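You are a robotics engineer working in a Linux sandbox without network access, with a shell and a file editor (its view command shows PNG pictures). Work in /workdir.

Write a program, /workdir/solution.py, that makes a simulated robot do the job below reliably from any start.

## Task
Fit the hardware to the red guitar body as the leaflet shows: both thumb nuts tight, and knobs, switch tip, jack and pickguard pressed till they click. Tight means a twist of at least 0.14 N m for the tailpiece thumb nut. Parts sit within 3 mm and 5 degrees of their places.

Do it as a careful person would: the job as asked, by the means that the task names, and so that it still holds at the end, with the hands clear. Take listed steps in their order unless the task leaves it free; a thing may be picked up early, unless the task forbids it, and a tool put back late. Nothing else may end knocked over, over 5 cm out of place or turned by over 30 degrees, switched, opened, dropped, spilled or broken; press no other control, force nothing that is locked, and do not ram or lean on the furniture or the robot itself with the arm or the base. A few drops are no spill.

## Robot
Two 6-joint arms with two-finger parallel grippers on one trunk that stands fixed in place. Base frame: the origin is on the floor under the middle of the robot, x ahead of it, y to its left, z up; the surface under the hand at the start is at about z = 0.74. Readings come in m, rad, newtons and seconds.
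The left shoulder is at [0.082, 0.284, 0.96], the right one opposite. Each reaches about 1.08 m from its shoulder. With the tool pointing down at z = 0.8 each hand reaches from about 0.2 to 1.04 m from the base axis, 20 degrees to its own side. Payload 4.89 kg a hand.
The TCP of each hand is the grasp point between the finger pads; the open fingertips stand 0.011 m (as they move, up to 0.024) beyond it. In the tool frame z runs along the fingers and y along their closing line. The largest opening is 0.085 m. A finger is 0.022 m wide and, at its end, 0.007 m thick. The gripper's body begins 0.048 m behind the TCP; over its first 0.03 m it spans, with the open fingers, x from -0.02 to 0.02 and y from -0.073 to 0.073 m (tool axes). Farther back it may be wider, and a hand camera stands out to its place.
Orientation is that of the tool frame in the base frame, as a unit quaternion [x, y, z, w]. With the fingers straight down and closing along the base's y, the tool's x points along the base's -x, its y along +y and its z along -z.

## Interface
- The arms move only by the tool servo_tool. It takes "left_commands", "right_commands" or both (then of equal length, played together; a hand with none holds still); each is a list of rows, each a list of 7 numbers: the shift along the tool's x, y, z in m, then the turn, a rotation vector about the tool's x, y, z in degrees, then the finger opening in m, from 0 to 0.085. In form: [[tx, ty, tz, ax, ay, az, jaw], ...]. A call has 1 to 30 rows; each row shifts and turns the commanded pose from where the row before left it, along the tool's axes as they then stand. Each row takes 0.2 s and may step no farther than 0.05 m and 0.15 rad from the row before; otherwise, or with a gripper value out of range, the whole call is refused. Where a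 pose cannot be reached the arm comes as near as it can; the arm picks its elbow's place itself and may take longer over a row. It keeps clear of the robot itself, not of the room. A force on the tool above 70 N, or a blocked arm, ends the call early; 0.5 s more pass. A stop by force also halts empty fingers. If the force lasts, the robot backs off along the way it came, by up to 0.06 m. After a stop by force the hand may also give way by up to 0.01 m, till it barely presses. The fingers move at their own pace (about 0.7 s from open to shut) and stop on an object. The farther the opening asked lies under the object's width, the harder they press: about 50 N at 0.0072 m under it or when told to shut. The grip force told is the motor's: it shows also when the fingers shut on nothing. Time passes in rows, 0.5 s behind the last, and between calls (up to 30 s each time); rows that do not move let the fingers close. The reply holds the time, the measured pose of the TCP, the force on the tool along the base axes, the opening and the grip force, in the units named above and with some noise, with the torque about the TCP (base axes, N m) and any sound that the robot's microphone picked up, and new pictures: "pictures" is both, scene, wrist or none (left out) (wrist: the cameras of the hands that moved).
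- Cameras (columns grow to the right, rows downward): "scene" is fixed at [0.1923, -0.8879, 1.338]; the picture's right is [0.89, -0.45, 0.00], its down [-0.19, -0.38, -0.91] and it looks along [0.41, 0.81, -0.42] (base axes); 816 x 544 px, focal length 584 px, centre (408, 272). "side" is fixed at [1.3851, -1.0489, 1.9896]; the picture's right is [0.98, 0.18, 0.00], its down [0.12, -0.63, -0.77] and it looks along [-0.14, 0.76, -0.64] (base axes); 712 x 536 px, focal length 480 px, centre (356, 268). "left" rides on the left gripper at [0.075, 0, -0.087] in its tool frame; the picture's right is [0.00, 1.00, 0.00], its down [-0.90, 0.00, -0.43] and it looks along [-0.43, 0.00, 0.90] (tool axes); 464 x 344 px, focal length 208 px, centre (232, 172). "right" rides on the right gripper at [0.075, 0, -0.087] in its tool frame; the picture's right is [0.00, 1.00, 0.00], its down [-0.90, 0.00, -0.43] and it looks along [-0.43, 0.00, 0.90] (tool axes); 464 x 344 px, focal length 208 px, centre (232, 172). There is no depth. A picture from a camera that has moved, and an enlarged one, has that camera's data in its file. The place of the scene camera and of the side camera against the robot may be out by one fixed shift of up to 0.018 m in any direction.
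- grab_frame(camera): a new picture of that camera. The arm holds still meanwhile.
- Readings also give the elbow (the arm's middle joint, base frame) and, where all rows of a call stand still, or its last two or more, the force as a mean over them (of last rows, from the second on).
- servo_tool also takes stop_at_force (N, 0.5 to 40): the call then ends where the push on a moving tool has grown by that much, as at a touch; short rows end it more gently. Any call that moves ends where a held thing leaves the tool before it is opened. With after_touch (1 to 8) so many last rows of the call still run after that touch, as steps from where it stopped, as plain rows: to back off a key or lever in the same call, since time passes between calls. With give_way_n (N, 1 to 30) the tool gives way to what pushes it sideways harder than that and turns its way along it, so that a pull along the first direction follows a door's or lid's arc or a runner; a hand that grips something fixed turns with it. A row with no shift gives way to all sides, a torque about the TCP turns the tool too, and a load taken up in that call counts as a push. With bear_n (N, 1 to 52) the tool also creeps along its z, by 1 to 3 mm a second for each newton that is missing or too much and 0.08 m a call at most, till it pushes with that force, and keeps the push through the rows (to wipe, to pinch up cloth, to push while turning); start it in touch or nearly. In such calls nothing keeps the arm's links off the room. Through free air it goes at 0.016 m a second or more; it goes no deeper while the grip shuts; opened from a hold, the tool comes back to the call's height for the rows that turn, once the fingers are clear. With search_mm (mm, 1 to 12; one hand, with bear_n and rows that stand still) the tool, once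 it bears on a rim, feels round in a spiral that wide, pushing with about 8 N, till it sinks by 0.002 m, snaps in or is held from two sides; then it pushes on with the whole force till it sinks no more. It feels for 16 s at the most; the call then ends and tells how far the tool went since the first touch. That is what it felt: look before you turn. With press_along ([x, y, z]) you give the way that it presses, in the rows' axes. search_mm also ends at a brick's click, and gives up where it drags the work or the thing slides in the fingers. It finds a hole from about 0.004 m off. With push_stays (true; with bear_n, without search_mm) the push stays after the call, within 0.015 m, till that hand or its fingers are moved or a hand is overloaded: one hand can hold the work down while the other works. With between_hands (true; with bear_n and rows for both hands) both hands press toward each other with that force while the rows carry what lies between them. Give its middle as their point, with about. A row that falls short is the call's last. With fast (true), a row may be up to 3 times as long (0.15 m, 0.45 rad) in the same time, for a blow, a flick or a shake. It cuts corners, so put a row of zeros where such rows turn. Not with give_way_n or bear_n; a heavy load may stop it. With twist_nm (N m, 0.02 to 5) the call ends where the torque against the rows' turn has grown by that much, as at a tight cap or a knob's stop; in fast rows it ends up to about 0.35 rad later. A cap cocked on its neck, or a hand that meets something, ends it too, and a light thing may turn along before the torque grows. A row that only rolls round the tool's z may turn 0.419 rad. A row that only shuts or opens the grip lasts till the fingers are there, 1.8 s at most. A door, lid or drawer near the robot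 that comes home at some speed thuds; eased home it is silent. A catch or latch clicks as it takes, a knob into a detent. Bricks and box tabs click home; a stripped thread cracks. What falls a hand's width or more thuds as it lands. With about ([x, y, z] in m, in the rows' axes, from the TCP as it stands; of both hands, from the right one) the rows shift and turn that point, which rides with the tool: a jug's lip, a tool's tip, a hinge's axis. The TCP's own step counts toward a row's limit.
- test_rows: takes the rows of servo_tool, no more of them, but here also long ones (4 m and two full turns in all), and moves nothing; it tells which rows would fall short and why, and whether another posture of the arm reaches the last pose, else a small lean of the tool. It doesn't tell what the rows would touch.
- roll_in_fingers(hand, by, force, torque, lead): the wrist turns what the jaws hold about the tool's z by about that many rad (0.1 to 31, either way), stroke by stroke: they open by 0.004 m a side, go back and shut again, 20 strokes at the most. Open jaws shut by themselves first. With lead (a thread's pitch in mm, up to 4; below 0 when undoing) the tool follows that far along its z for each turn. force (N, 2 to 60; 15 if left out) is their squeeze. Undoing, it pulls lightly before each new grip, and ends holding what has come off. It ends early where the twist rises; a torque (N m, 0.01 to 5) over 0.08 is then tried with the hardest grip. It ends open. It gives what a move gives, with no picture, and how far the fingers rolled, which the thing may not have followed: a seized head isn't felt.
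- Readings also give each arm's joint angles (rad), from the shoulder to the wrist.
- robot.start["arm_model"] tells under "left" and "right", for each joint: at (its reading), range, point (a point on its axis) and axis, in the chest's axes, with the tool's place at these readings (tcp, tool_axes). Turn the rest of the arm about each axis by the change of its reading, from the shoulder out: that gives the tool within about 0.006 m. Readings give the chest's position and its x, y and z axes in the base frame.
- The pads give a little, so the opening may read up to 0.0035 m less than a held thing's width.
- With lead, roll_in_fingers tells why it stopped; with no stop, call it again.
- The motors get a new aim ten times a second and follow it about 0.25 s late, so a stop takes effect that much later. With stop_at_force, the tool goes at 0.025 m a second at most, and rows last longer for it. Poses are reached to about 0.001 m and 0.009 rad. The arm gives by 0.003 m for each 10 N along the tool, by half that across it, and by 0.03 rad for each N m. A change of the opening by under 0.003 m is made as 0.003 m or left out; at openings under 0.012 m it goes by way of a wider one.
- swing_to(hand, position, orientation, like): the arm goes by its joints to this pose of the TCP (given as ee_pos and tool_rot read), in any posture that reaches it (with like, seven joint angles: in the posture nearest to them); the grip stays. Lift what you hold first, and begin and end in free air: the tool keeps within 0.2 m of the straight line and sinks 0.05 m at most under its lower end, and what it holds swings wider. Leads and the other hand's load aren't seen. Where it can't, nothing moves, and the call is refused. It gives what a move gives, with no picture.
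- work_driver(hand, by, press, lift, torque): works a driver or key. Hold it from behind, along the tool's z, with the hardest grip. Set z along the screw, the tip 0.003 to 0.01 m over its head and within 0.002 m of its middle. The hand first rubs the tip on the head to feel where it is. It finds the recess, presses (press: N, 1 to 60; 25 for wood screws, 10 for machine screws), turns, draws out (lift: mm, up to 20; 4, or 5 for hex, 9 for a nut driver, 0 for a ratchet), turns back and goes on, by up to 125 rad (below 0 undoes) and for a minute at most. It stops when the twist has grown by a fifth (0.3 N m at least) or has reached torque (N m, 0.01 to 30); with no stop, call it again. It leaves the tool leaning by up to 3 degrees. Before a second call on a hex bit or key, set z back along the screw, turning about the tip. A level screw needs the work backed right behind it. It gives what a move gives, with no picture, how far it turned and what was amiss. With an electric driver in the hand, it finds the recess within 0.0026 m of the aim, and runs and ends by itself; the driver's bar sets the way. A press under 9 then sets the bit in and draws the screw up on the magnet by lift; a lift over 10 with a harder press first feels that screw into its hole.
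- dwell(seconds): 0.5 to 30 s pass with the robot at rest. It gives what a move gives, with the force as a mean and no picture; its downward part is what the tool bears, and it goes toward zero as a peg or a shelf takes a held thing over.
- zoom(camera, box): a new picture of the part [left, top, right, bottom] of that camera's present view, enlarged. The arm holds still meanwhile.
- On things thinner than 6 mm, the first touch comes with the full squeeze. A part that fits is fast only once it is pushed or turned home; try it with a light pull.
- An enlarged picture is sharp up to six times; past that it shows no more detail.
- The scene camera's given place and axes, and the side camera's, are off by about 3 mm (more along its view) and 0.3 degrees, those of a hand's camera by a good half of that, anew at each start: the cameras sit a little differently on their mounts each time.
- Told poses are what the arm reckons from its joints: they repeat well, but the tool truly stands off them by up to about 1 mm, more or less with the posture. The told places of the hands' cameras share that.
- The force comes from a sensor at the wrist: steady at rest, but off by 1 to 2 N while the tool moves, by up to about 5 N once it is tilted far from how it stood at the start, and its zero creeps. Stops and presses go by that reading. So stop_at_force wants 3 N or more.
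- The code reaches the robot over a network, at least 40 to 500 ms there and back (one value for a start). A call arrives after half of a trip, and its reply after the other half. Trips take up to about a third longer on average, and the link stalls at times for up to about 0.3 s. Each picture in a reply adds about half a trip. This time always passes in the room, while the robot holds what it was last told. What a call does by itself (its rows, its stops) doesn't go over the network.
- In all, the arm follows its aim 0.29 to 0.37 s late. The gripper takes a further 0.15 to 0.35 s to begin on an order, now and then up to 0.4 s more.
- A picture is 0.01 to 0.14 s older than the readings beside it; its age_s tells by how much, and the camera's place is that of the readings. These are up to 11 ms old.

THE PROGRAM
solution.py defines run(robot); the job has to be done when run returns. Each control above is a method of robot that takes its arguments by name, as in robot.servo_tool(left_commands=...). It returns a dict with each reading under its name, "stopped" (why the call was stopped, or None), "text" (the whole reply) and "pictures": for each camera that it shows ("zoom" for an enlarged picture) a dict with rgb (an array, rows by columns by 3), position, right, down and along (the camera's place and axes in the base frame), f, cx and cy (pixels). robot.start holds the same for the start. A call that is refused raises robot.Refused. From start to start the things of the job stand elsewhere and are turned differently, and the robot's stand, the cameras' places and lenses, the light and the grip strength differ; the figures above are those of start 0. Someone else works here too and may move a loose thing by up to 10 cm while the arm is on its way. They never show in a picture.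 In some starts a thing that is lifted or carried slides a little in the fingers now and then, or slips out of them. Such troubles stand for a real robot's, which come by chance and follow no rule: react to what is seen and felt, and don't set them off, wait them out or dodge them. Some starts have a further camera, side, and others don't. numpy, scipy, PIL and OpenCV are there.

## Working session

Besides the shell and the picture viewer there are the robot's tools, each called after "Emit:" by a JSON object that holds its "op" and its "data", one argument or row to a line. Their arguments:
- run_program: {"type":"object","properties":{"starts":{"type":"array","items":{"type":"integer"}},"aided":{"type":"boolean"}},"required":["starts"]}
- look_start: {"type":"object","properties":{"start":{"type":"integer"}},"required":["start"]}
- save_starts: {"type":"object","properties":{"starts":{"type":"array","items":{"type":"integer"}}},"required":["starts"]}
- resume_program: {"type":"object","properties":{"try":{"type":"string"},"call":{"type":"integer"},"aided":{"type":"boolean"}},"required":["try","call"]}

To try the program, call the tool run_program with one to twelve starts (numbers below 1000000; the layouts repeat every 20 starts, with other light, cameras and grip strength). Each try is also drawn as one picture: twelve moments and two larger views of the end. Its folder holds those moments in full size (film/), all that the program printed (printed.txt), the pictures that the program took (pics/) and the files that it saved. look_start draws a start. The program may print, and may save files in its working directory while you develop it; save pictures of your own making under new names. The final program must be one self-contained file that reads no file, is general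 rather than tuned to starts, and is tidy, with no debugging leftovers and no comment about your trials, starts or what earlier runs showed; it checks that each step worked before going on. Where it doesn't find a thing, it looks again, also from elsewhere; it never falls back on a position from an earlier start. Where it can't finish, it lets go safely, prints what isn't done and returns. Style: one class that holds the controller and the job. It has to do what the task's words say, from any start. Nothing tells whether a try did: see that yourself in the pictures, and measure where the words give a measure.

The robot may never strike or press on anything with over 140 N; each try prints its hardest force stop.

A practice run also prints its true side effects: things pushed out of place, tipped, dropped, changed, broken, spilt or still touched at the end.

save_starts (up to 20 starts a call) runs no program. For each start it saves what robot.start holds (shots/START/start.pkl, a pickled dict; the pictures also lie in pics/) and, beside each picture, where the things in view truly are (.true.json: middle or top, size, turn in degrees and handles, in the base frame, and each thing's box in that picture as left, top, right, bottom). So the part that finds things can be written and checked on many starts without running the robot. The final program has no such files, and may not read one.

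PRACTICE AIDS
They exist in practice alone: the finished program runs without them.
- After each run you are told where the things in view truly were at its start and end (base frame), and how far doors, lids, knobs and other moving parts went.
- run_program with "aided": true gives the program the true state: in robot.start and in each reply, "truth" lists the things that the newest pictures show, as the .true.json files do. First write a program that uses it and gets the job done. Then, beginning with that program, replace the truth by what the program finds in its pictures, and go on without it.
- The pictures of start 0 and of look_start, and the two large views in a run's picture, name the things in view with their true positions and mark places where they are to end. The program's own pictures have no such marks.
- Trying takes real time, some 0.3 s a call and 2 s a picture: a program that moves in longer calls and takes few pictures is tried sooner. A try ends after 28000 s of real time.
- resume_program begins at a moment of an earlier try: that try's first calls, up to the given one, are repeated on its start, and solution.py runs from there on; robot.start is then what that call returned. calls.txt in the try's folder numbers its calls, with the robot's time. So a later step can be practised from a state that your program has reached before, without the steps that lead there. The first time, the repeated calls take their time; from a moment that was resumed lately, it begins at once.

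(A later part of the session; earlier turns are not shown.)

Emit:
{"op": "run_program", "data": {
  "starts": [434,438,427,429,468,440]
}}

```text
start 434: the program ran to its end; ended at 2355 s after 1567 calls; force stops 0; side effects: none; picture: runs/042_start434/film.png
truly, at the start (base frame, m): cream bar pickup middle [0.972, 0.382, 0.752], turned -65.0 degrees; black bar pickup middle [0.854, 0.47, 0.761], turned 180.0 degrees; six-saddle bridge middle [0.606, 0.41, 0.755], turned -101.0 degrees; stop tailpiece middle [0.759, 0.453, 0.754], turned 46.0 degrees; control plate middle [0.89, -0.187, 0.763], turned 2.0 degrees; amber control knob middle [0.775, -0.178, 0.757], turned 18.0 degrees; amber control knob middle [0.791, -0.226, 0.757], turned -135.0 degrees; amber control knob middle [0.66, -0.269, 0.757], turned 180.0 degrees; tailpiece thumb nut middle [0.559, 0.343, 0.754], turned 10.0 degrees; tailpiece thumb nut middle [0.58, 0.473, 0.754], turned -47.0 degrees; switch tip middle [0.685, -0.121, 0.755], turned -25.0 degrees; output jack cup middle [0.7, -0.322, 0.753], turned 159.0 degrees; raised pickguard middle [0.588, -0.274, 0.757], turned 91.0 degrees; guitar work board middle [0.715, 0.09, 0.752], turned -90.0 degrees; blue patch plug middle [0.805, 0.532, 0.747], turned -90.0 degrees; half-size guitar body middle [0.734, 0.095, 0.779], turned -90.0 degrees
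truly, at the end (base frame, m): cream bar pickup middle [0.735, 0.015, 0.784], turned -90.0 degrees; black bar pickup middle [0.734, 0.105, 0.784], turned 90.0 degrees; six-saddle bridge middle [0.735, 0.145, 0.798], turned -90.0 degrees; stop tailpiece middle [0.734, 0.189, 0.795], turned 90.0 degrees; control plate middle [0.645, 0.169, 0.788], turned -90.0 degrees; amber control knob middle [0.645, 0.214, 0.799], turned 51.0 degrees; amber control knob middle [0.645, 0.181, 0.799], turned -95.0 degrees; amber control knob middle [0.645, 0.148, 0.799], turned -142.0 degrees; tailpiece thumb nut middle [0.776, 0.189, 0.806], turned -3.0 degrees; tailpiece thumb nut middle [0.694, 0.189, 0.806], turned -63.0 degrees; switch tip middle [0.646, 0.119, 0.803], turned -91.0 degrees; output jack cup middle [0.714, 0.243, 0.783], turned 135.0 degrees; raised pickguard middle [0.664, 0.026, 0.788], turned -90.0 degrees
Trying again: the tailpiece is no longer where it was.
Trying again: the tailpiece is not where it was expected.
Trying again: the control plate does not sit right.
Trying again: the control plate is not on its seat.
Trying again: no control plate is in sight.
Trying again: the control plate is not where it was expected.
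Trying again: the control plate is not where it was expected.
Trying again: no control plate is in sight.
Trying again: the control plate is not on its seat.
Trying again: no control plate is in sight.
Trying again: the control plate is not where it was expected.
Trying again: the control plate is not where it was expected.
Trying again: the control plate is not where it was expected.
Trying again: the control plate is not where it was expected.
Trying again: the control plate is not where it was expected.
Trying again: the control plate is not where it was expected.
Trying again: the control plate is not where it was expected.
Trying again: the control plate is not where it was expected.
Trying again: the control plate is not where it was expected.
Trying again: no control plate is in sight.
Trying again: the control plate is not on its seat.
Trying again: the control plate is not where it was expected.
Trying again: the control plate is not where it was expected.
Trying again: the control plate is not where it was expected.
Trying again: the control plate is not where it was expected.
Trying again: the control plate is not where it was expected.
Trying again: no control plate is in sight.
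Trying again: no control plate is in sight.
Not fitted: control plate.

start 438: the program ran to its end; ended at 1715 s after 872 calls; force stops 0; side effects: none; picture: runs/042_start438/film.png
truly, at the start (base frame, m): cream bar pickup middle [0.786, 0.265, 0.761], turned 78.0 degrees; black bar pickup middle [0.861, 0.339, 0.761], turned -87.0 degrees; six-saddle bridge middle [0.578, 0.244, 0.755], turned 173.0 degrees; stop tailpiece middle [0.617, 0.342, 0.754], turned 47.0 degrees; control plate middle [0.883, -0.317, 0.762], turned -80.0 degrees; amber control knob middle [0.804, -0.312, 0.757], turned -97.0 degrees; amber control knob middle [0.76, -0.325, 0.757], turned -90.0 degrees; amber control knob middle [0.74, -0.371, 0.757], turned -17.0 degrees; tailpiece thumb nut middle [0.693, 0.244, 0.754], turned -154.0 degrees; tailpiece thumb nut middle [0.775, 0.402, 0.745], turned -79.0 degrees; switch tip middle [0.713, -0.325, 0.755], turned -40.0 degrees; output jack cup middle [0.57, -0.159, 0.762], turned -41.0 degrees; raised pickguard middle [0.611, -0.295, 0.757], turned -27.0 degrees; blue patch plug middle [0.805, 0.432, 0.747], turned -90.0 degrees; blue patch plug middle [0.805, 0.474, 0.747], turned -90.0 degrees; half-size guitar body middle [0.734, -0.005, 0.779], turned -90.0 degrees
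truly, at the end (base frame, m): cream bar pickup middle [0.736, -0.085, 0.784], turned 90.0 degrees; black bar pickup middle [0.735, 0.005, 0.784], turned -90.0 degrees; six-saddle bridge middle [0.736, 0.045, 0.798], turned -90.0 degrees; stop tailpiece middle [0.736, 0.089, 0.795], turned 91.0 degrees; control plate middle [0.646, 0.07, 0.788], turned -90.0 degrees; amber control knob middle [0.646, 0.049, 0.799], turned -40.0 degrees; amber control knob middle [0.646, 0.082, 0.799], turned -42.0 degrees; amber control knob middle [0.646, 0.115, 0.799], turned 25.0 degrees; tailpiece thumb nut middle [0.776, 0.089, 0.806], turned -173.0 degrees; tailpiece thumb nut middle [0.694, 0.089, 0.806], turned -16.0 degrees; switch tip middle [0.646, 0.02, 0.803], turned 66.0 degrees; output jack cup middle [0.715, 0.143, 0.783], turned -45.0 degrees; raised pickguard middle [0.665, -0.074, 0.788], turned -90.0 degrees
All the hardware is fitted.

start 427: the program ran to its end; ended at 1776 s after 803 calls; force stops 0; side effects: none; picture: runs/042_start427/film.png
truly, at the start (base frame, m): cream bar pickup middle [0.808, 0.257, 0.761], turned 137.0 degrees; black bar pickup middle [0.939, 0.304, 0.752], turned -117.0 degrees; six-saddle bridge middle [0.608, 0.37, 0.755], turned 92.0 degrees; stop tailpiece middle [0.592, 0.298, 0.754], turned 31.0 degrees; control plate middle [0.855, -0.274, 0.764], turned 84.0 degrees; amber control knob middle [0.776, -0.271, 0.757], turned -112.0 degrees; amber control knob middle [0.76, -0.325, 0.757], turned -90.0 degrees; amber control knob middle [0.562, -0.31, 0.757], turned 83.0 degrees; tailpiece thumb nut middle [0.689, 0.304, 0.754], turned -36.0 degrees; tailpiece thumb nut middle [0.667, 0.229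, 0.754], turned -153.0 degrees; switch tip middle [0.687, -0.249, 0.755], turned 145.0 degrees; output jack cup middle [0.721, -0.379, 0.762], turned 36.0 degrees; raised pickguard middle [0.613, -0.271, 0.758], turned -90.0 degrees; blue patch plug middle [0.805, 0.432, 0.747], turned -90.0 degrees; blue patch plug middle [0.805, 0.474, 0.747], turned -90.0 degrees; red patch plug middle [0.805, 0.516, 0.747], turned -90.0 degrees
truly, at the end (base frame, m): cream bar pickup middle [0.736, -0.085, 0.784], turned 90.0 degrees; black bar pickup middle [0.735, 0.005, 0.784], turned -90.0 degrees; six-saddle bridge middle [0.735, 0.045, 0.798], turned 90.0 degrees; stop tailpiece middle [0.734, 0.089, 0.795], turned 90.0 degrees; control plate middle [0.646, 0.07, 0.788], turned -90.0 degrees; amber control knob middle [0.646, 0.115, 0.799], turned -49.0 degrees; amber control knob middle [0.646, 0.049, 0.799], turned 143.0 degrees; tailpiece thumb nut middle [0.694, 0.089, 0.806], turned -61.0 degrees; tailpiece thumb nut middle [0.776, 0.089, 0.806], turned -154.0 degrees; switch tip middle [0.646, 0.02, 0.803], turned 56.0 degrees; output jack cup middle [0.715, 0.143, 0.783], turned 75.0 degrees; raised pickguard middle [0.665, -0.074, 0.788], turned -90.0 degrees
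All the hardware is fitted.

start 429: the program ran to its end; ended at 1907 s after 793 calls; force stops 0; side effects: none; picture: runs/042_start429/film.png
truly, at the start (base frame, m): cream bar pickup middle [0.924, 0.27, 0.761], turned 82.0 degrees; black bar pickup middle [0.843, 0.412, 0.761], turned -9.0 degrees; six-saddle bridge middle [0.629, 0.0, 0.755], turned 8.0 degrees; stop tailpiece middle [0.699, 0.387, 0.754], turned -126.0 degrees; control plate middle [0.929, -0.255, 0.764], turned -126.0 degrees; amber control knob middle [0.81, -0.215, 0.757], turned -90.0 degrees; amber control knob middle [0.825, -0.256, 0.757], turned 16.0 degrees; amber control knob middle [0.675, -0.238, 0.757], turned -129.0 degrees; tailpiece thumb nut middle [0.633, 0.296, 0.754], turned 30.0 degrees; tailpiece thumb nut middle [0.778, 0.291, 0.754], turned -91.0 degrees; switch tip middle [0.587, -0.099, 0.746], turned -93.0 degrees; output jack cup middle [0.592, -0.133, 0.753], turned -20.0 degrees; raised pickguard middle [0.672, -0.335, 0.753], turned -84.0 degrees; guitar work board middle [0.765, 0.04, 0.752], turned -90.0 degrees; half-size guitar body middle [0.784, 0.045, 0.779], turned -90.0 degrees; yellow patch plug middle [0.855, -0.402, 0.747], turned -90.0 degrees
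truly, at the end (base frame, m): cream bar pickup middle [0.785, -0.035, 0.784], turned 90.0 degrees; black bar pickup middle [0.785, 0.055, 0.784], turned -90.0 degrees; six-saddle bridge middle [0.785, 0.095, 0.798], turned -90.0 degrees; stop tailpiece middle [0.784, 0.139, 0.795], turned -90.0 degrees; control plate middle [0.695, 0.12, 0.788], turned -90.0 degrees; amber control knob middle [0.695, 0.132, 0.799], turned -3.0 degrees; amber control knob middle [0.695, 0.099, 0.799], turned 67.0 degrees; amber control knob middle [0.695, 0.165, 0.799], turned -157.0 degrees; tailpiece thumb nut middle [0.826, 0.139, 0.806], turned 14.0 degrees; tailpiece thumb nut middle [0.744, 0.139, 0.806], turned -97.0 degrees; switch tip middle [0.695, 0.07, 0.803], turned -41.0 degrees; output jack cup middle [0.765, 0.193, 0.783], turned -45.0 degrees; raised pickguard middle [0.714, -0.024, 0.788], turned -90.0 degrees
All the hardware is fitted.

start 468: the program ran to its end; ended at 1824 s after 871 calls; force stops 0; side effects: none; picture: runs/042_start468/film.png
truly, at the start (base frame, m): cream bar pickup middle [0.783, 0.256, 0.761], turned -153.0 degrees; black bar pickup middle [0.81, 0.335, 0.761], turned -94.0 degrees; six-saddle bridge middle [0.82, 0.406, 0.746], turned -44.0 degrees; stop tailpiece middle [0.668, 0.391, 0.754], turned -8.0 degrees; control plate middle [0.882, -0.309, 0.764], turned -19.0 degrees; amber control knob middle [0.76, -0.265, 0.757], turned -90.0 degrees; amber control knob middle [0.768, -0.303, 0.757], turned -88.0 degrees; amber control knob middle [0.887, -0.401, 0.748], turned 138.0 degrees; tailpiece thumb nut middle [0.547, 0.238, 0.75], turned -44.0 degrees; tailpiece thumb nut middle [0.582, 0.164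, 0.754], turned 0.0 degrees; switch tip middle [0.651, -0.225, 0.755], turned 113.0 degrees; output jack cup middle [0.62, -0.419, 0.753], turned 102.0 degrees; raised pickguard middle [0.566, -0.242, 0.753], turned 163.0 degrees; blue patch plug middle [0.805, 0.432, 0.747], turned -90.0 degrees; guitar work board middle [0.715, -0.01, 0.752], turned -90.0 degrees; half-size guitar body middle [0.734, -0.005, 0.779], turned -90.0 degrees
truly, at the end (base frame, m): cream bar pickup middle [0.735, -0.085, 0.784], turned -90.0 degrees; black bar pickup middle [0.735, 0.005, 0.784], turned -90.0 degrees; six-saddle bridge middle [0.735, 0.045, 0.798], turned 90.0 degrees; stop tailpiece middle [0.734, 0.089, 0.795], turned -90.0 degrees; control plate middle [0.646, 0.07, 0.788], turned -90.0 degrees; amber control knob middle [0.646, 0.115, 0.799], turned -112.0 degrees; amber control knob middle [0.646, 0.082, 0.799], turned -36.0 degrees; amber control knob middle [0.646, 0.049, 0.799], turned -127.0 degrees; tailpiece thumb nut middle [0.694, 0.089, 0.806], turned -73.0 degrees; tailpiece thumb nut middle [0.776, 0.089, 0.806], turned -19.0 degrees; switch tip middle [0.646, 0.02, 0.803], turned 87.0 degrees; output jack cup middle [0.715, 0.143, 0.783], turned 135.0 degrees; raised pickguard middle [0.664, -0.074, 0.788], turned -90.0 degrees
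Trying again: the control plate is no longer where it was.
Trying again: the control plate is not where it was expected.
All the hardware is fitted.

start 440: the program ran to its end; ended at 1963 s after 1014 calls; force stops 0; side effects: none; picture: runs/042_start440/film.png
truly, at the start (base frame, m): cream bar pickup middle [0.781, 0.289, 0.761], turned 77.0 degrees; black bar pickup middle [0.912, 0.309, 0.757], turned 129.0 degrees; six-saddle bridge middle [0.568, 0.178, 0.755], turned 157.0 degrees; stop tailpiece middle [0.73, 0.373, 0.754], turned -145.0 degrees; control plate middle [0.83, -0.325, 0.764], turned -90.0 degrees; amber control knob middle [0.913, -0.309, 0.748], turned -95.0 degrees; amber control knob middle [0.786, -0.301, 0.757], turned 148.0 degrees; amber control knob middle [0.671, -0.26, 0.757], turned 97.0 degrees; tailpiece thumb nut middle [0.557, 0.262, 0.754], turned -98.0 degrees; tailpiece thumb nut middle [0.567, 0.403, 0.75], turned -175.0 degrees; switch tip middle [0.543, -0.395, 0.746], turned 133.0 degrees; output jack cup middle [0.577, -0.167, 0.762], turned 95.0 degrees; raised pickguard middle [0.66, -0.421, 0.753], turned -55.0 degrees; blue patch plug middle [0.805, 0.432, 0.747], turned -90.0 degrees; blue patch plug middle [0.805, 0.474, 0.747], turned -90.0 degrees; guitar work board middle [0.715, -0.01, 0.752], turned -90.0 degrees
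truly, at the end (base frame, m): cream bar pickup middle [0.735, -0.084, 0.784], turned 90.0 degrees; black bar pickup middle [0.735, 0.005, 0.784], turned 90.0 degrees; six-saddle bridge middle [0.735, 0.046, 0.798], turned -90.0 degrees; stop tailpiece middle [0.735, 0.089, 0.795], turned -90.0 degrees; control plate middle [0.645, 0.07, 0.788], turned -90.0 degrees; amber control knob middle [0.645, 0.049, 0.799], turned -172.0 degrees; amber control knob middle [0.645, 0.082, 0.799], turned -165.0 degrees; amber control knob middle [0.645, 0.115, 0.799], turned -176.0 degrees; tailpiece thumb nut middle [0.776, 0.089, 0.806], turned -126.0 degrees; tailpiece thumb nut middle [0.694, 0.089, 0.806], turned -64.0 degrees; switch tip middle [0.546, -0.396, 0.746], turned -157.0 degrees; output jack cup middle [0.715, 0.143, 0.783], turned 135.0 degrees; raised pickguard middle [0.66, -0.422, 0.753], turned -55.0 degrees
Trying again: no black pickup is in sight.
Trying again: the fingers missed the switch tip.
Trying again: no way found to get at the switch tip.
Trying again: no way found to get at the switch tip.
Trying again: no way found to get at the switch tip.
Trying again: no way found to get at the switch tip.
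Trying again: no way found to get at the switch tip.
Trying again: no way found to get at the switch tip.
Trying again: no way found to get at the switch tip.
Trying again: no way found to get at the switch tip.
Trying again: no way found to get at the switch tip.
Trying again: no way found to get at the switch tip.
Trying again: no way found to get at the switch tip.
Trying again: no way found to get at the switch tip.
Trying again: no way found to get at the switch tip.
Trying again: no way found to get at the switch tip.
Trying again: no way found to get at the switch tip.
Trying again: no way found to get at the switch tip.
Trying again: no way found to get at the switch tip.
Trying again: no way found to get at the switch tip.
Trying again: no way found to get at the switch tip.
Trying again: no way found to get at the switch tip.
Trying again: no way found to get at the switch tip.
Trying again: no way found to get at the switch tip.
Trying again: no way found to get at the switch tip.
Trying again: no way found to get at the switch tip.
Trying again: no way found to get at the switch tip.
Trying again: no way found to get at the switch tip.
Trying again: no way found to get at the switch tip.
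Trying again: no way found to get at the switch tip.
Trying again: no way found to get at the switch tip.
Trying again: no way found to get at the switch tip.
Trying again: no way found to get at the switch tip.
Trying again: no way found to get at the switch tip.
Trying again: no way found to get at the switch tip.
Trying again: no way found to get at the switch tip.
Trying again: no way found to get at the switch tip.
Trying again: no way found to get at the switch tip.
Trying again: no way found to get at the switch tip.
Trying again: no way found to get at the switch tip.
Trying again: no way found to get at the switch tip.
Not fitted: switch tip, pickguard.
```

```bash
cd /workdir && cat /tmp/sh.py; cat dev/devbase.py; cat dev/x2.py; ls runs/042_start440 runs/042_start440/film; tail -5 runs/042_start440/calls.txt
```

```text
import sys,glob; sys.path.insert(0,'/workdir/dev')
from vis import *
run=sys.argv[1]; cols=int(sys.argv[2]); sc=float(sys.argv[3]); ims=[];lab=[]
d=glob.glob('/workdir/runs/'+run+'*')[0]
zooms=[int(l.split()[0]) for l in open(d+'/calls.txt') if l.split()[-1]=='zoom']
import os
files=dict(zip(zooms,sorted(glob.glob(d+'/pics/*_zoom.png'),key=lambda f:int(os.path.basename(f).split('_')[0]))))
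for a in sys.argv[4:]:
    if a[0]=='z': f=files[max(z for z in zooms if z<=int(a[1:]))]
    else: f=glob.glob(d+'/o%04d*'%int(a))[0]
    im=cv2.imread(f)[...,::-1]; ims.append(cv2.resize(im,(696,516),interpolation=cv2.INTER_CUBIC)); lab.append(a)
sheet(ims,cols,'/workdir/view/a.png',sc,lab)


# ======================= development only
import time as _time, pickle as _pickle, traceback as _tb, resource as _res
np.set_printoptions(precision=1, suppress=True, linewidth=200)
NAMES={'black pickup':'black','cream pickup':'cream','bridge':'saddle','tailpiece':'stop tail','thumb nut':'nut','jack':'jack','control plate':'plate','knob':'knob','switch tip':'tip','pickguard':'guard','patch plug':'plug'}
def P(T): return '%s %s'%((T[:3,3]*1e3).round(1),np.degrees(rotvec(T[:3,:3])).round(1))
def overlay(job,name,view,model,pose,scale=1.5):
    im=cv2.resize(view.rgb,None,fx=scale,fy=scale,interpolation=cv2.INTER_CUBIC)
    if pose is not None:
      for u in project(view,place(pose,model.points[job.edges_in(view,model,pose)])): cv2.circle(im,(int((u[0]*scale-.5)*16),int((u[1]*scale-.5)*16)),10,(0,255,0),-1,cv2.LINE_AA,4)
    cv2.imwrite('o%04d_%s.jpg'%(job.calls,name.replace(' ','_')),im[...,::-1])
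KEEP='balance jaw held mount lens correction steps sightings loose mistaken tried_grips body bench clutter calibrated body_doubted lost scans stale vain_searches calls'.split()
def freeze(s,f):
    class Pk(_pickle.Pickler):
        def persistent_id(p,o): return o.name if isinstance(o,SimpleNamespace) and hasattr(o,'drawing') else None
    Pk(f).dump({**{k:getattr(s,k) for k in KEEP},'state':{k:v for k,v in s.state.items() if k!='pictures'}})
def thaw(s,f,state=False):
    class Up(_pickle.Unpickler):
        def persistent_load(p,n): return s.kinds[n]
    d=Up(f).load(); st=d.pop('state'); d.pop('failed_grips',0); s.__dict__.update(d)
    if state: s.state.update(st)
    s.map_ground(); s.map_terrain()
class Dev(GuitarJob):
    calls=0; goal=None; best=None
    def __init__(s,robot):
        s.logf=open('log.txt','w'); super().__init__(robot); _pickle.dump(dict(robot.start),open('start.pkl','wb'))
    def log(s,*a): print('[%d %.0fs]'%(s.calls,s.state['clock']),*a,file=s.logf,flush=True)
    def F(s,h): return 'F %s w %.1f'%(np.array(s.state[h+'_force']),s.opening(h)*1e3)
    def truth(s,kind,point):
        T=[t for t in s.state.get('truth',[]) if NAMES[kind.name] in t['name'] and 'size' in t]
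        if not T: return ''
        t=min(T,key=lambda t:np.linalg.norm(t['centre']-point)); return '| truth d %s tilt %s'%((point-t['centre'])*1e3,t['tilt'])
    def call(s,control,**a):
        r=super().call(control,**a); s.calls+=1
        extra=[l for l in r['text'].split('\n') if l and not l.startswith(('left','right','clock','chest','pictures','stopped: None','head pan','stops so far'))]
        txt=' | '.join(extra).replace('; the commanded pose is now the measured one','')
        if control!='zoom' and (extra or r['stopped']) and not (len(extra)==1 and 'changed by as much as was asked' in txt): s.log('  >',control,txt[:600])
        return r
    def report(s,t):
        s.log('TROUBLE',t)
        if type(t) is not RuntimeError: s.log('BUG',_tb.format_exc())
    def zoom(s,*a): s.last_view=super().zoom(*a); return s.last_view
    def look_round(s,*a): s.last_views=super().look_round(*a); return s.last_views
    def agreement(s,*a): s.last=super().agreement(*a); return s.last
    def best_fit(s,model,seeds,views,*a): s.best=(*super().best_fit(model,seeds,views,*a),views); return s.best[:2]
    def identify(s,*a): s.seen=super().identify(*a); return s.seen
    def note_insert(s,h,what):
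        if s.goal is not None: s.log('   ',what,(s.tool(h)[:3,3]-s.goal[:3,3])*1e3,s.F(h))
    def line_up(s,h,step):
        seat=super().line_up(h,step)
        if seat is not None: s.goal=seat@inverse(s.held[h].pose); s.note_insert(h,'over')
        return seat
    def reach_down(s,*a):
        s.goal=super().reach_down(*a); return s.goal
    def feel(s,h,*a):
        r=super().feel(h,*a); s.note_insert(h,'felt'); return r
    def bear_down(s,h,f,**o):
        super().bear_down(h,f,**o); s.note_insert(h,'searched' if o else 'pressed')
    def let_go(s,h):
        s.ease_off(h); a=s.tool(h); F=s.F(h); s.set_jaw(h,max(s.held[h].width,s.opening(h))+6*MM); s.log('    let go',F,'sprang',(s.tool(h)-a)[:3,3]*1e3); s.held[h]=None; s.withdraw(h)
    def screw_down(s,h):
        r=super().screw_down(h); s.note_insert(h,'screwed'); return r
    def advance(s,step):
        s.goal=None
        with open('snap%04d.pkl'%s.calls,'wb') as f: freeze(s,f)
        return super().advance(step)
    def calibrate(s,h):
        r=super().calibrate(h); s.log('calibrate',h,r,P(s.correction[h])); return r
    def find_large(s,kind,*a):
        r=super().find_large(kind,*a); s.log(kind.name,'%.2f'%r[0],P(r[1]),[(150/b).round() for b in s.balance.values()]); return r
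    def survey(s):
        t=_time.process_time(); h=sorted(s.stale); super().survey()
        s.log('SURVEY',h,'%.0fs'%(_time.process_time()-t),'; '.join('%s %s t%.0f %.2f/%.2f'%(p.kind.name,(p.pose[:3,3]*1e3).round(),angle(p.pose[:3,2],UP),p.share,p.rating) for p in s.loose if p.kind.grips and s.side_of(p.pose[:3,3]) in h),'| plugs',sum(not p.kind.grips for p in s.loose),'| missing',[k.name for k in s.kinds.values() if k.grips and s.missing(k)])
        s.map_terrain(); cv2.imwrite('o%04d_map.png'%s.calls,(np.clip((s.terrain.near[0:900,150:1450]-0.738)/0.06,0,1)*255).astype(np.uint8))
    def inspect(s,part):
        s.seen=s.last_views=None; was=part.pose
        try: return super().inspect(part)
        finally:
            if s.last_views:
                one=s.seen; p=part.pose if part.pose is not was else None
                if p is not None: s.log('inspect',part.kind.name,(p[:3,3]*1e3),'tilt %.1f'%angle(p[:3,2],UP),'share %.2f rating %.2f'%(one.share,one.rating) if one else '',s.truth(part.kind,p[:3,3]))
                else: s.log('inspect',part.kind.name,part.pose[:3,3]*1e3,'NONE','%.2f %.2f'%(one.share,one.rating) if one else '',s.truth(part.kind,part.pose[:3,3]))
                overlay(s,'insp_'+part.kind.name,s.last_views[1],part.kind.model,p)
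    def measure_offered(s,g,plan):
        s.best=None; held=s.held[g]; was=s.tool(g)@held.pose
        try: return super().measure_offered(g,plan)
        finally:
            if s.best:
                sh,pose,views=s.best; s.log('  offered %.2f'%sh,P(inverse(was)@pose),'at',pose[:3,3]*1e3,'taker in hand',P(inverse(plan.grip)),'leans %.0f %.0f'%tuple(angle(s.tool(h)[:3,2],-UP) for h in HANDS)); overlay(s,'offer_'+held.kind.name,views[2],held.kind.model,pose)
    def plan(s,part,step,h=None):
        t=_time.process_time(); p=super().plan(part,step,h)
        if p is None: s.log('plan NONE'); return p
        T=part.pose@p.approach
        s.log('plan',p.aim,p.hand,'cost %.1f lean %.0f grip lean %.0f width %.1f spread %.1f'%(p.cost,angle(T[:3,2],-UP),angle(p.grip[:3,2],-UP),p.width*1e3,p.spread*1e3),'in hand',P(inverse(p.grip)),'t %.0f'%(_time.process_time()-t)); return p
    def plan_push(s,part):
        r=super().plan_push(part)
        if r: s.log('PUSH',r[0],'lean %.0f'%angle(r[1][:3,2],-UP),r[1][:3,3]*1e3,r[2]*1e3)
        else: s.log('PUSH NONE')
        return r
    def set_jaw(s,h,o):
        super().set_jaw(h,o); s.shut=s.opening(h) if o==0 else getattr(s,'shut',0)
    def grasp(s,h,kind,pose,plan):
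        s.shut=-1e-3
        s.log('  last look %.2f'%s.last[0]); s.goal=None
        try: super().grasp(h,kind,pose,plan)
        except RuntimeError: s.log('  missed',s.F(h),'shut at %.1f'%(s.shut*1e3)); raise
    def pick(s,part,plan):
        s.last_view=None
        try: super().pick(part,plan)
        except RuntimeError:
            if s.last_view: s.log('last look %.2f'%s.last[0],s.F(plan.hand)); overlay(s,'last_'+part.kind.name,s.last_view,part.kind.model,part.pose)
            raise
    def measure_held(s,h):
        old=s.held[h].pose; r=super().measure_held(h); held=s.held[h]; d=(held.pose[:3,3]-old[:3,3])*1e3
        s.log('  held %.2f'%held.share,'SLID' if r else '',d,np.degrees(rotvec(held.pose[:3,:3]@old[:3,:3].T)),'w %.1f'%(s.opening(h)*1e3))
        if held.width>THIN: overlay(s,'held_'+held.kind.name,s.last_view,held.kind.model,held.pose)
        return r
    def refit_body(s,views,without=None):
        b=s.body
        try: super().refit_body(views,without)
        finally: s.log('  body %.2f'%s.best[0],P(inverse(b)@s.body))
    def set_down(s,h,step):
        s.goal=None; super().set_down(h,step); p=s.sightings[-1]; s.log('set down',p.pose[:3,3]*1e3,'tilt %.0f'%angle(p.pose[:3,2],UP),'lean %.0f'%angle(s.tool(h)[:3,2],-UP))
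    def fit_on_seat(s,kind,seat,views):
        r=super().fit_on_seat(kind,seat,views); s.exam=(*r,views); return r
    def examine(s,step):
        r=super().examine(step); sh,pose,views=s.exam; a,u,l=s.offsets(step,inverse(s.body)@pose)
        s.log('EXAM',step.kind.name,'ok' if r is not None else 'NONE','share %.2f aside %.1f above %.1f lean %.1f'%(sh,a*1e3,u*1e3,l),'fast' if step.fast else '',s.truth(step.kind,pose[:3,3])); overlay(s,'exam_'+step.kind.name,views[1],step.kind.model,pose); return r
    def is_there(s,step,views):
        r=super().is_there(step,views); s.log('REVIEW',step.kind.name,'%.2f'%s.exam[0],np.array(s.offsets(step,inverse(s.body)@s.exam[1]))*[1e3,1e3,1],'' if r else 'REOPENED'); return r
def drive(j,work):
    try: work()
    except Exception as e:
        j.log(_tb.format_exc()); print('END',repr(e)[:200])
    print('fitted',sum(s.fitted is not None for s in j.steps),'cpu %.0f'%_time.process_time(),'MB',_res.getrusage(0).ru_maxrss//1000)
def resumed(robot,run,snap):
    """the job of an earlier try, at one of its snapshots"""
    class Proxy:
        def __getattr__(p,n): return getattr(robot,n)
    r=Proxy(); d='/workdir/runs/'+run; r.start=_pickle.load(open(d+'/start.pkl','rb'))
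    j=Dev(r); thaw(j,open(d+'/snap%04d.pkl'%snap,'rb'),True); j.state.update({k:v for k,v in robot.start.items() if k!='pictures'}); return j
def run(robot):
    j=Dev(robot); drive(j,j.work)
runs/042_start440:
calls.txt
film
film.png
pics
printed.txt
solution.py

runs/042_start440/film:
00_0s.png
01_42s.png
02_117s.png
03_203s.png
04_287s.png
05_399s.png
06_637s.png
07_943s.png
08_1216s.png
09_1421s.png
10_1749s.png
11_1963s.png
1010 1956.4 s servo_tool
1011 1956.7 s zoom
1012 1958.8 s servo_tool
1013 1959.1 s zoom
1014 1962.7 s servo_tool
```

```bash
cd /workdir && cat src/g_plan.py
```

```text
    # ------------------------------------------------------------ the room on the table

    @staticmethod
    def cells(points):
        """The terrain map's rows and columns, one a millimetre, under these points."""
        index = np.rint((np.asarray(points)[..., :2] - MAP_CORNER) / MM).astype(int).clip(0, MAP_SIZE - 1)
        return index[..., 0], index[..., 1]

    def board_spots(self):
        return place(self.bench, at_height(lattice((-370, -165), (390, 125), 15), BOARD_LEVEL / MM) * MM)

    def height_map(self, clouds):
        """The highest point of the clouds at and next to each cell of the map."""
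        heights = np.zeros(MAP_SIZE, np.float32)
        for points in clouds:
            np.maximum.at(heights, self.cells(points), points[:, 2].astype(np.float32))
        return cv2.dilate(heights, np.ones((3, 3), np.uint8))

    def map_ground(self):
        """Maps what parts may lie on: table, board, body and fitted parts, also with their edges moved a little."""
        level = self.bench[2, 3]
        ground = np.full(MAP_SIZE, level + TABLE_LEVEL, np.float32)
        slabs = [(self.bench, BOARD_OUTLINE, BOARD_LEVEL)]
        slabs += [(self.bench, outline, BOARD_LEVEL + height * MM) for outline, height in FIXTURES]
        for pose, outline, top in slabs + [(self.body, BODY_OUTLINE, 0.0)]:
            rows, columns = self.cells(place(pose, at_height(outline, 0) * MM))
            cv2.fillPoly(ground, [np.c_[columns, rows].astype(np.int32)], float(level + top))
        ground = np.maximum(ground, self.height_map(self.fitted_skins()))
        limits = [grow(ground, np.ones((5, 5), np.uint8)) for grow in (cv2.erode, cv2.dilate)]
        self.terrain = SimpleNamespace(ground=ground, ground_limits=limits)
        self.map_terrain()

    def map_terrain(self, without=None):
        """Maps the height of all that is known on the table, but for one part."""
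        terrain = self.terrain
        clouds = [*self.clutter.values(), place(self.body_on_map(), self.body_skin), *self.fitted_skins()]
        clouds += [place(part.pose, part.kind.skin) for part in self.loose if part is not without]
        terrain.things = self.height_map(clouds)
        terrain.near = np.maximum(terrain.things, cv2.dilate(terrain.ground, np.ones((3, 3), np.uint8)))
        terrain.wide, terrain.far = (cv2.dilate(terrain.near, np.ones((size, size), np.uint8)) for size in (5, 17))

    def body_on_map(self):
        return shifted(self.body, (self.bench[2, 3] - self.body[2, 3]) * UP)

    def fitted_skins(self):
        return [place(self.body_on_map() @ step.fitted, step.kind.skin)
                for step in self.steps if step.fitted is not None]

    def height_over(self, heights, poses, points):
        """For each pose, how far the lowest of the points placed by it lies above a map."""
        lows = []
        for first in range(0, len(poses), 500):
            some = poses[first:first + 500]
            world = points @ some[:, :3, :3].transpose(0, 2, 1) + some[:, None, :3, 3]
            lows.append((world[..., 2] - heights[self.cells(world)]).min(axis=1))
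        return np.concatenate(lows)

    def room(self, tools, opening, wide=False):
        """The clearance under the hand at each tool pose."""
        fingers, rest = hand_points(opening)
        return np.minimum(self.height_over(self.terrain.wide if wide else self.terrain.near, tools, fingers),
                          self.height_over(self.terrain.far, tools, rest) - 3 * MM)

    def room_on_way(self, hand, tools):
        """The clearance of the hand and its load in passing, with an allowance for parts not seen yet."""
        held = self.held[hand]
        points = np.vstack(hand_points(held.width if held else max(self.jaw[hand], self.opening(hand))))
        if held:
            points = np.vstack([points, place(held.pose, held.kind.skin[::4])])
        return self.height_over(np.maximum(self.terrain.far, self.bench[2, 3] - 0.01), tools, points)

    def way_is_free(self, tool, opening, direction):
        tools = np.array([shifted(tool, direction * far) for far in (0.005, 0.012, 0.022, 0.04)])
        return self.room(tools, opening).min() > 0

    def wrist_room(self, hand, tool):
        """The clearance under the forearm's end and the wrist at a tool pose; nan if the arm can't reach that pose."""
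        key = (hand, *np.rint(tool[:3, 3] / 0.008), *np.rint(tool[:3, ::2].ravel() / 0.06))
        if key not in self.wrists:
            joints = self.solve(hand, tool)
            self.wrists[key] = None if joints is None else place(inverse(tool), self.forward(hand, joints)[1][4:6])
        if self.wrists[key] is None:
            return np.nan
        axis = place(tool, np.linspace(*self.wrists[key], 3))
        underside = axis[:, None] + WRIST_RADIUS * SIGHTS[len(SIGHTS) // 2:]
        return (underside[..., 2] - self.terrain.far[self.cells(underside)]).min()

    def can_reach(self, hand, *tools):
        return all(self.wrist_room(hand, tool) > 0 for tool in tools)

    def can_take(self, hand, tool, spread):
        """Whether the hand can come up to this grip along its fingers, and lift from there."""
        back = -tool[:3, 2]
        return (self.can_reach(hand, tool, shifted(tool, 0.04 * back), shifted(tool, 0.05 * UP))
                and self.way_is_free(tool, spread, back))

    # ------------------------------------------------------------ choosing grips

    @staticmethod
    def lean_cost(tools):
        lean = np.degrees(np.arccos(np.clip(-tools[..., 2, 2], -1, 1)))
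        return np.where(lean < 62, lean / 25 + (lean / 45) ** 4, np.inf)

    def yaw_cost(self, hand, tools):
        """Favours the camera on the robot's side of the hand."""
        outward = unit((tools[..., :3, 3] - self.shoulder(hand))[..., :2])
        return 0.4 * (1 + (tools[..., :2, 0] * outward).sum(axis=-1))

    def pick_options(self, part):
        """The grips for which there is room round the part: their indices, tool poses, openings and costs."""
        grips = part.kind.grips
        gap = self.height_over(self.terrain.ground, part.pose[None], part.kind.skin)[0]
        tools = shifted(part.pose, -gap * UP if abs(gap) < 3 * MM else 0) @ grips.approach
        costs = grips.cost + self.lean_cost(tools)
        spreads = np.zeros(len(costs))
        sizes = np.c_[grips.width, grips.span].round(3)
        for width, span in np.unique(sizes, axis=0):
            index = np.flatnonzero((sizes == (width, span)).all(axis=1) & np.isfinite(costs))
            if len(index):
                pads = np.vstack([lattice(*box, 1.0) for box in hand_boxes(width)[:4]])
                index = index[self.height_over(self.terrain.ground, tools[index], pads) > 0.4 * MM]
            for extra, wide, cost in ((14, True, 0), (8, True, 0.7), (8, False, 2), (4, False, 4)):
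                if len(index):
                    free = self.room(tools[index], span + extra * MM, wide) > 0.4 * MM
                    spreads[index[free]] = span + extra * MM
                    costs[index[free]] += cost
                    index = index[~free]
        for tool in self.tried_grips:
            alike = (np.einsum("nij,ij->n", tools[:, :3, :3], tool[:3, :3]) > 2.9)
            costs[alike & (np.linalg.norm(tools[:, :3, 3] - tool[:3, 3], axis=1) < 0.012)] += 3
        index = np.flatnonzero(spreads)
        return index, tools[index], spreads[index], costs[index]

    def seat_of(self, step):
        """Where the step's part belongs, in the body's axes; knobs and tip go by the plate as it was fitted."""
        plate = next(other for other in self.steps if other.kind.name == "control plate")
        if step.kind.name in ("knob", "switch tip") and plate.fitted is not None:
            return plate.fitted @ inverse(plate.seat) @ step.seat
        return step.seat

    def seating(self, hand, step, grip, width):
        """The best way round to seat a part held by this grip: (cost, turn, way left at release), or None."""
        kind = step.kind
        spins = [turn("z", around) for around in range(0, 360, 15)] if kind.round else [np.eye(3)]
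        turns = np.array([frame(rotation=one @ other) for one in spins for other in kind.turns])
        tools = self.body_on_map() @ self.seat_of(step) @ turns @ grip
        costs = kind.cocks * self.lean_cost(tools) + self.yaw_cost(hand, tools)
        if kind.screws:
            centred = np.linalg.norm(inverse(grip)[:2, 3]) < 1.5 * MM
            costs[(tools[:, 2, 2] > -np.cos(np.radians(4))) | (not centred)] = np.inf
        index = np.flatnonzero(np.isfinite(costs))
        if not len(index):
            return None
        short = np.maximum(0.5 * MM - self.room(tools[index], width + 6 * MM), 0)
        cramped = self.room(tools[index], width + 6 * MM, True) + short < 0
        costs = costs[index] + short / (2 * MM) + 2 * cramped
        for k in np.argsort(costs):
            tool = tools[index[k]]
            if short[k] < 0.35 * kind.entry * MM and self.can_reach(hand, tool, shifted(tool, 0.04 * UP)):
                return SimpleNamespace(cost=costs[k], turn=turns[index[k]], short=short[k])
        return None

    def attitudes(self, kind, grips, widths, lying):
        """For each grip the best way to set the part down: its pose over a floor at z = 0, and the cost.

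        The part ends upright or, if lying is set, on its side. It may be let go
        leaning a little, or just above the floor, where the fingers need the room.
        """
        ups, steady = [UP], kind.steady
        if lying:
            sides = unit(np.cross(grips[:, :3, 1], UP))
            ups, steady = [sides, -sides], 10
        corners = np.vstack([lattice(*box, 1.0) for box in hand_boxes(np.median(widths) + 4 * MM)])
        corners[32:] += 0.006 * np.sign(corners[32:]) * [1, 1, 0]
        best = np.full(len(grips), np.inf), np.tile(np.eye(4), (len(grips), 1, 1))
        for up, lean in itertools.product(ups, range(0, steady + 1, 10)):
            up = np.broadcast_to(up, (len(grips), 3))
            toward = unit(-grips[:, :3, 2] + up * (up * grips[:, :3, 2]).sum(axis=1, keepdims=True) + 1e-6)
            z = unit(up * np.cos(np.radians(lean)) + toward * np.sin(np.radians(lean)))
            x = unit(np.cross(grips[:, :3, 1], z))
            poses = np.tile(np.eye(4), (len(grips), 1, 1))
            poses[:, :3, :3] = np.stack([x, np.cross(z, x), z], axis=1)
            poses[:, 2, 3] = -(z @ kind.corners.T).min(axis=1)
            tools = poses @ grips
            drop = np.maximum(0.8 * MM - (tools[:, 2, :3] @ corners.T).min(axis=1) - tools[:, 2, 3], 0)
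            poses[:, 2, 3] += drop
            costs = self.lean_cost(tools) + 2 * lean / steady + np.where(drop < 0.012, drop / (1.2 * MM), np.inf)
            better = (costs < best[0]) & (np.abs(grips[:, 2, 1]) < 0.5)
            best[0][better], best[1][better] = costs[better], poses[better]
        return best

    def as_it_lies(self, kind, pose):
        """The attitude of a part in this pose, over a floor at z = 0."""
        rotation = self.bench[:3, :3].T @ pose[:3, :3]
        return frame(-(kind.corners @ rotation[2]).min() * UP, rotation)

    def landing_spots(self, hand, point, step):
        """Free places on the board, best first, from which a hand can take the part on to its seat."""
        spots = self.board_spots()
        even = np.abs(self.terrain.near - spots[0, 2]) < 1 * MM
        space = cv2.distanceTransform(even.astype(np.uint8), cv2.DIST_L2, 5)[self.cells(spots)] * MM
        within = {one: np.linalg.norm((np.vstack([spots, (self.body @ step.seat)[:3, 3]]) - self.shoulder(one))[:, :2],
                                      axis=1) < UPRIGHT_REACH for one in HANDS}
        onward = np.any([within[one][:-1] & within[one][-1] for one in HANDS], axis=0)
        costs = np.linalg.norm(spots - point, axis=1) + 12 * np.maximum(0.05 - space, 0)
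        costs += 2.0 * ~onward + 1.0 * ~within[hand][:-1]
        chosen = []
        for k in np.argsort(costs):
            if space[k] > 0.022 and all(np.linalg.norm(spots[k] - other) > 0.04 for other in chosen):
                chosen.append(spots[k])
        return chosen[:6]

    def landing(self, hand, kind, spots, attitude, grip, width, drop=1.5 * MM):
        """The part's pose for letting it go at the first spot that suits, its top toward the robot, or None."""
        skin = kind.skin[::3]
        for spot in spots:
            poses = np.array([frame(spot, self.bench[:3, :3] @ turn("z", around)) @ attitude
                              for around in range(0, 360, 15)])
            rise = np.maximum(-self.height_over(self.terrain.near, poses, skin),
                              0.5 * MM - self.room(poses @ grip, width + 6 * MM, True)).clip(0)
            under = self.terrain.ground[self.cells(skin @ poses[:, :3, :3].transpose(0, 2, 1) + spot)]
            free = (rise < drop) & (under.min(axis=1) > spot[2] - 1 * MM)
            poses[:, 2, 3] += rise
            tools = poses @ grip
            for k in np.argsort(self.yaw_cost(hand, tools) + rise / (2 * MM) + 1.5 * poses[:, 0, 2]):
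                if free[k] and self.can_take(hand, tools[k], width + 6 * MM):
                    return poses[k]
        return None

    @staticmethod
    def hands_clash(giver, width, taker, spread, margin=3 * MM):
        """Whether the hands would touch as one comes up to the part and the other draws back from it."""
        boxes, points = hand_boxes(width + 8 * MM), np.vstack(hand_points(spread))
        between = inverse(giver) @ taker
        poses = [between @ frame(shift) for shift in [(0, 0, 0), (0, 0, -0.02), *TAKER_LOOKS]]
        poses += [shifted(between, (0, 0, back)) for back in (0.02, 0.05)]
        return any(in_boxes(place(pose, points), boxes, margin).any() for pose in poses)

    def meeting(self, giver, kind, spots, grips, widths):
        """The part's pose, low over a free spot, in which both hands reach their grips from their own sides."""
        up = -unit(grips[0][:3, 2] + grips[1][:3, 2])
        left = unit(grips[1][:3, 2] - grips[0][:3, 2]) * SIDE[giver]
        for spot, yaw, tilt in itertools.product(spots, (0, 25, -25), (0, 15, -15)):
            pose = frame(spot, turn("z", yaw) @ turn("y", tilt) @ np.array([np.cross(left, up), left, up]))
            rooms = [self.room((pose @ grip)[None], width + 0.025, True)[0] for grip, width in zip(grips, widths)]
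            pose[2, 3] += 0.018 - min(*rooms, self.height_over(self.terrain.far, pose[None], kind.skin[::4])[0])
            ways = [[pose @ grip @ frame((0, 0, -back)) for back in (0, 0.12)] for grip in grips]
            if (pose[2, 3] < spot[2] + 0.1 and self.can_reach(giver, *ways[0])
                    and self.can_reach(OTHER[giver], *ways[1])):
                return pose
        return None

    def passing(self, giver, step, grip, width, spots):
        """The other hand's best grip for taking the held part over in the air and seating it, or None."""
        kind, taker = step.kind, OTHER[giver]
        grips = kind.grips
        apart = np.degrees(np.arccos(np.clip(grips.pose[:, :3, 2] @ grip[:3, 2], -1, 1)))
        costs = grips.cost + self.lean_cost(grips.pose) + np.maximum(apart - 90, 0) / 20
        costs[(apart < 60) | (apart > 135) | (grips.width < THIN)] = np.inf
        best = None
        for k in np.argsort(costs)[:1500]:
            if not np.isfinite(costs[k]) or (best and costs[k] >= best.cost):
                break
            spread = grips.width[k] + 14 * MM
            key = (kind.name, taker, k)
            if key not in self.seatings:
                self.seatings[key] = self.seating(taker, step, grips.pose[k], grips.width[k])
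            seating = self.seatings[key]
            if seating is None or self.hands_clash(grip, width, grips.pose[k], spread):
                continue
            cost = costs[k] + seating.cost - self.lean_cost(grips.pose[k])
            if best is None or cost < best.cost:
                pose = self.meeting(giver, kind, spots, (grip, grips.pose[k]), (width, grips.width[k]))
                if pose is not None:
                    best = SimpleNamespace(cost=cost, aim="seat", pose=pose, grip=grips.pose[k],
                                           approach=grips.pose[k], width=grips.width[k], spread=spread)
        return best

    def plan(self, part, step, favoured):
        """Chooses hand and grip: straight to the seat if that goes well, else to the board or to the other hand.

        A part that isn't the step's is only set aside. Returns None if the part can't be taken where it lies.
        """
        self.map_terrain(without=part)
        kind, self.seatings = part.kind, {}
        index, tools, spreads, costs = self.pick_options(part)
        grips, widths = kind.grips.pose[index], kind.grips.width[index]
        if not len(index):
            return None
        onward, attitudes, detour = {"seat": kind.cocks * self.lean_cost(grips)}, {}, DETOUR + 2 * self.detours
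        aims = [] if kind.name == "pickguard" else ["upright"]
        if kind.round and part.pose[2, 2] < -0.5:
            aims.append("lying")
        for aim in aims:
            cost, attitudes[aim] = self.attitudes(kind, grips, widths, aim == "lying")
            onward[aim] = cost + detour + 2 * DETOUR * (aim == "lying")
        if not kind.round:
            onward["pass"] = np.full(len(grips), detour + 2.0)
        onward["aside"] = np.full(len(grips), detour + 4.0 * DETOUR)
        attitudes["aside"] = [self.as_it_lies(kind, part.pose)] * len(grips)
        best = SimpleNamespace(cost=np.inf)
        for aim, hand in itertools.product(onward if kind is step.kind else ["aside"], HANDS):
            distance = np.linalg.norm(tools[:, :3, 3] - self.shoulder(hand), axis=1)
            bounds = costs + onward[aim] + self.yaw_cost(hand, tools) + 3 * distance - 2 * (hand == favoured)
            spots, tried = None if aim == "seat" else self.landing_spots(hand, part.pose[:3, 3], step), 0
            for k in np.argsort(bounds)[:3000]:
                if bounds[k] >= best.cost or tried > (600 if aim == "seat" else 40):
                    break
                if not self.can_take(hand, tools[k], spreads[k]):
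                    continue
                tried += 1
                if aim == "seat":
                    seating = self.seating(hand, step, grips[k], widths[k])
                    cost = bounds[k] - onward[aim][k] + seating.cost if seating else np.inf
                elif aim == "pass":
                    passing = self.passing(hand, step, grips[k], widths[k], spots)
                    cost = bounds[k] + passing.cost - 2 if passing else np.inf
                else:
                    pose = self.landing(hand, kind, spots, attitudes[aim][k], grips[k], widths[k])
                    cost = np.inf if pose is None else bounds[k]
                if cost < best.cost:
                    best = SimpleNamespace(cost=cost, aim=aim, hand=hand, grip=grips[k], width=widths[k],
                                           approach=kind.grips.approach[index[k]], spread=spreads[k])
        return best if np.isfinite(best.cost) else None

    def taking_cost(self, kind, pose):
        """The cost of the best grip that either hand can get on a part that lies so."""
        _, tools, spreads, costs = self.pick_options(SimpleNamespace(kind=kind, pose=pose))
        return next((costs[k] for k in np.argsort(costs)[:300]
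                     if any(self.can_take(hand, tools[k], spreads[k]) for hand in HANDS)), 30)

    def pushing(self, hand, part, shift):
        """The tool's pose, just behind the part, from which the shut fingers can push it by shift, or None."""
        middle, points = part.pose[:3, 3], place(part.pose, part.kind.skin[::2])
        heading = heading_of(middle - self.shoulder(hand))
        for tilt, yaw, roll in itertools.product((0, 15, 30, 45), (0, 30, -30, 60, -60), (0, 90, -90, 180)):
            axes = pointing_down(heading + yaw, tilt) @ turn("z", roll)
            tool = frame(middle - fingertip_reach(0) * axes[:, 2], axes)
            while in_boxes(place(inverse(tool), points), hand_boxes(0), 3 * MM).any():
                tool = shifted(tool, -shift / 20)
            way = np.array([shifted(tool, share * shift) for share in np.linspace(0, 1, 9)])
            if self.room(way, 0).min() > 0.5 * MM and self.can_reach(hand, tool, way[-1], shifted(tool, 0.04 * UP)):
                return tool
        return None

    def plan_push(self, part):
        """The hand, its first pose and the shift of a push that leaves the part easier to take, or None.

        A part far from the board's middle is never pushed farther out, where the table ends.
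        """
        self.map_terrain(without=part)
        points, options = place(part.pose, part.kind.skin), []
        for shift in (turn("z", around) @ (PUSH, 0, 0) for around in range(0, 360, 20)):
            way = points + np.linspace(0, 1, 9)[:, None, None] * shift
            caught = (way[..., 2] < self.terrain.near[self.cells(way)] - 2.5 * MM).sum(axis=1)
            start, end = place(inverse(self.bench), part.pose[:3, 3] + [0 * shift, shift])[:, :2]
            if caught.max() <= caught[0] + 2 and (np.abs(end) < np.maximum(np.abs(start), PUSH_FIELD)).all():
                cost = self.taking_cost(part.kind, shifted(part.pose, shift))
                options.append((cost + 10 * np.linalg.norm(end), shift))
        nearest = self.nearest_hand(part.pose[:3, 3])
        for _, shift in sorted(options, key=lambda option: option[0]):
            for hand in (nearest, OTHER[nearest]):
                tool = self.pushing(hand, part, shift)
                if tool is not None:
                    return hand, tool, shift
        return None
```

View /workdir/runs/042_start440/film.png

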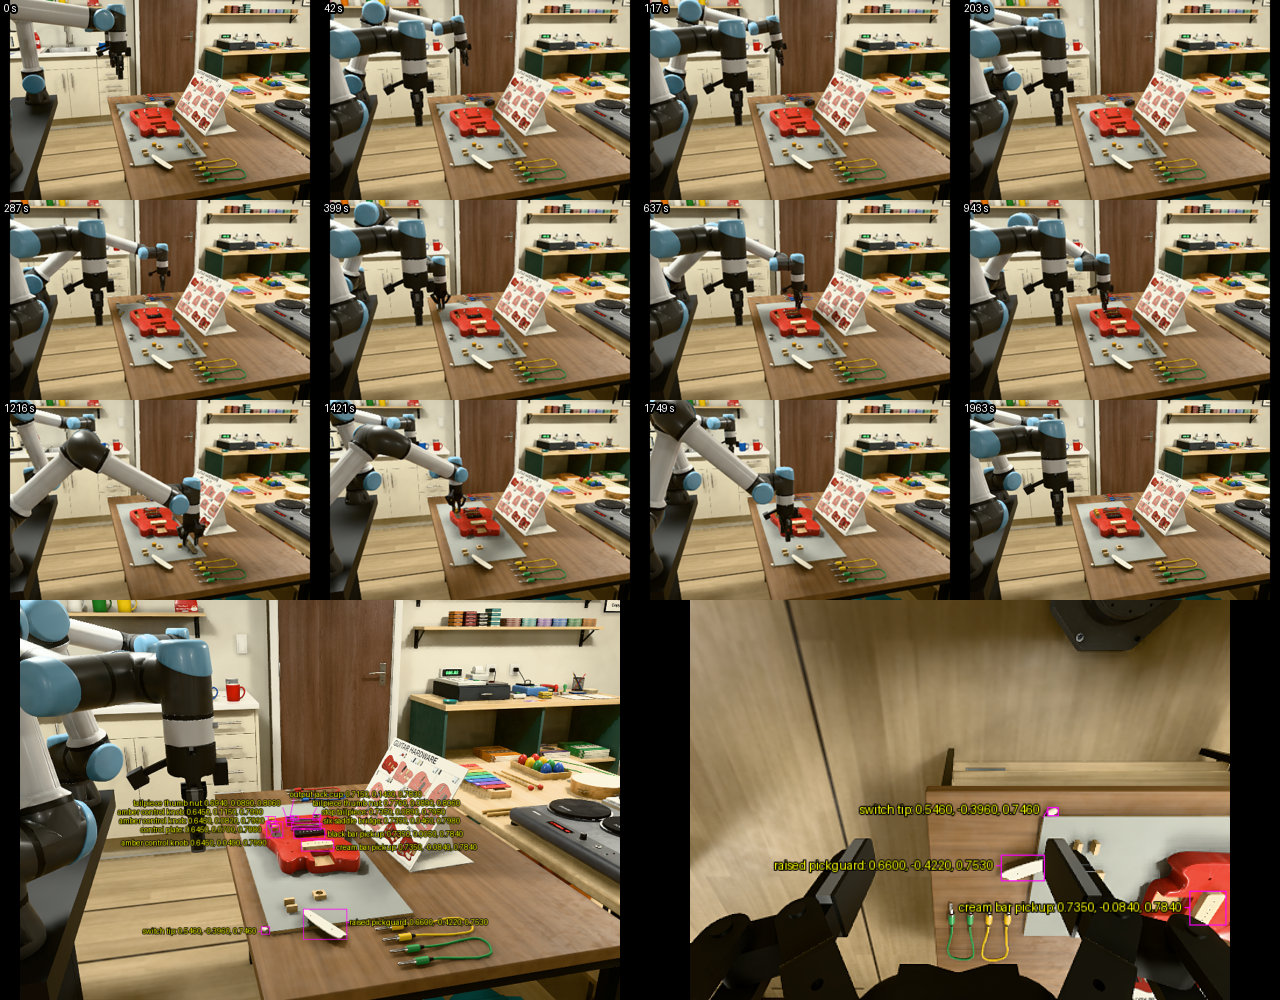

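Emit:
{"op": "save_starts", "data": {
  "starts": [440,434,427,443,430]
}}

```text
shots/440: start.pkl, pics/000_scene.true.json, pics/000_right.true.json, pics/000_left.true.json, pics/000_side.true.json
shots/434: start.pkl, pics/000_scene.true.json, pics/000_right.true.json, pics/000_left.true.json, pics/000_side.true.json
shots/427: start.pkl, pics/000_scene.true.json, pics/000_right.true.json, pics/000_left.true.json, pics/000_side.true.json
shots/443: start.pkl, pics/000_scene.true.json, pics/000_right.true.json, pics/000_left.true.json, pics/000_side.true.json
shots/430: start.pkl, pics/000_scene.true.json, pics/000_right.true.json, pics/000_left.true.json, pics/000_side.true.json
```

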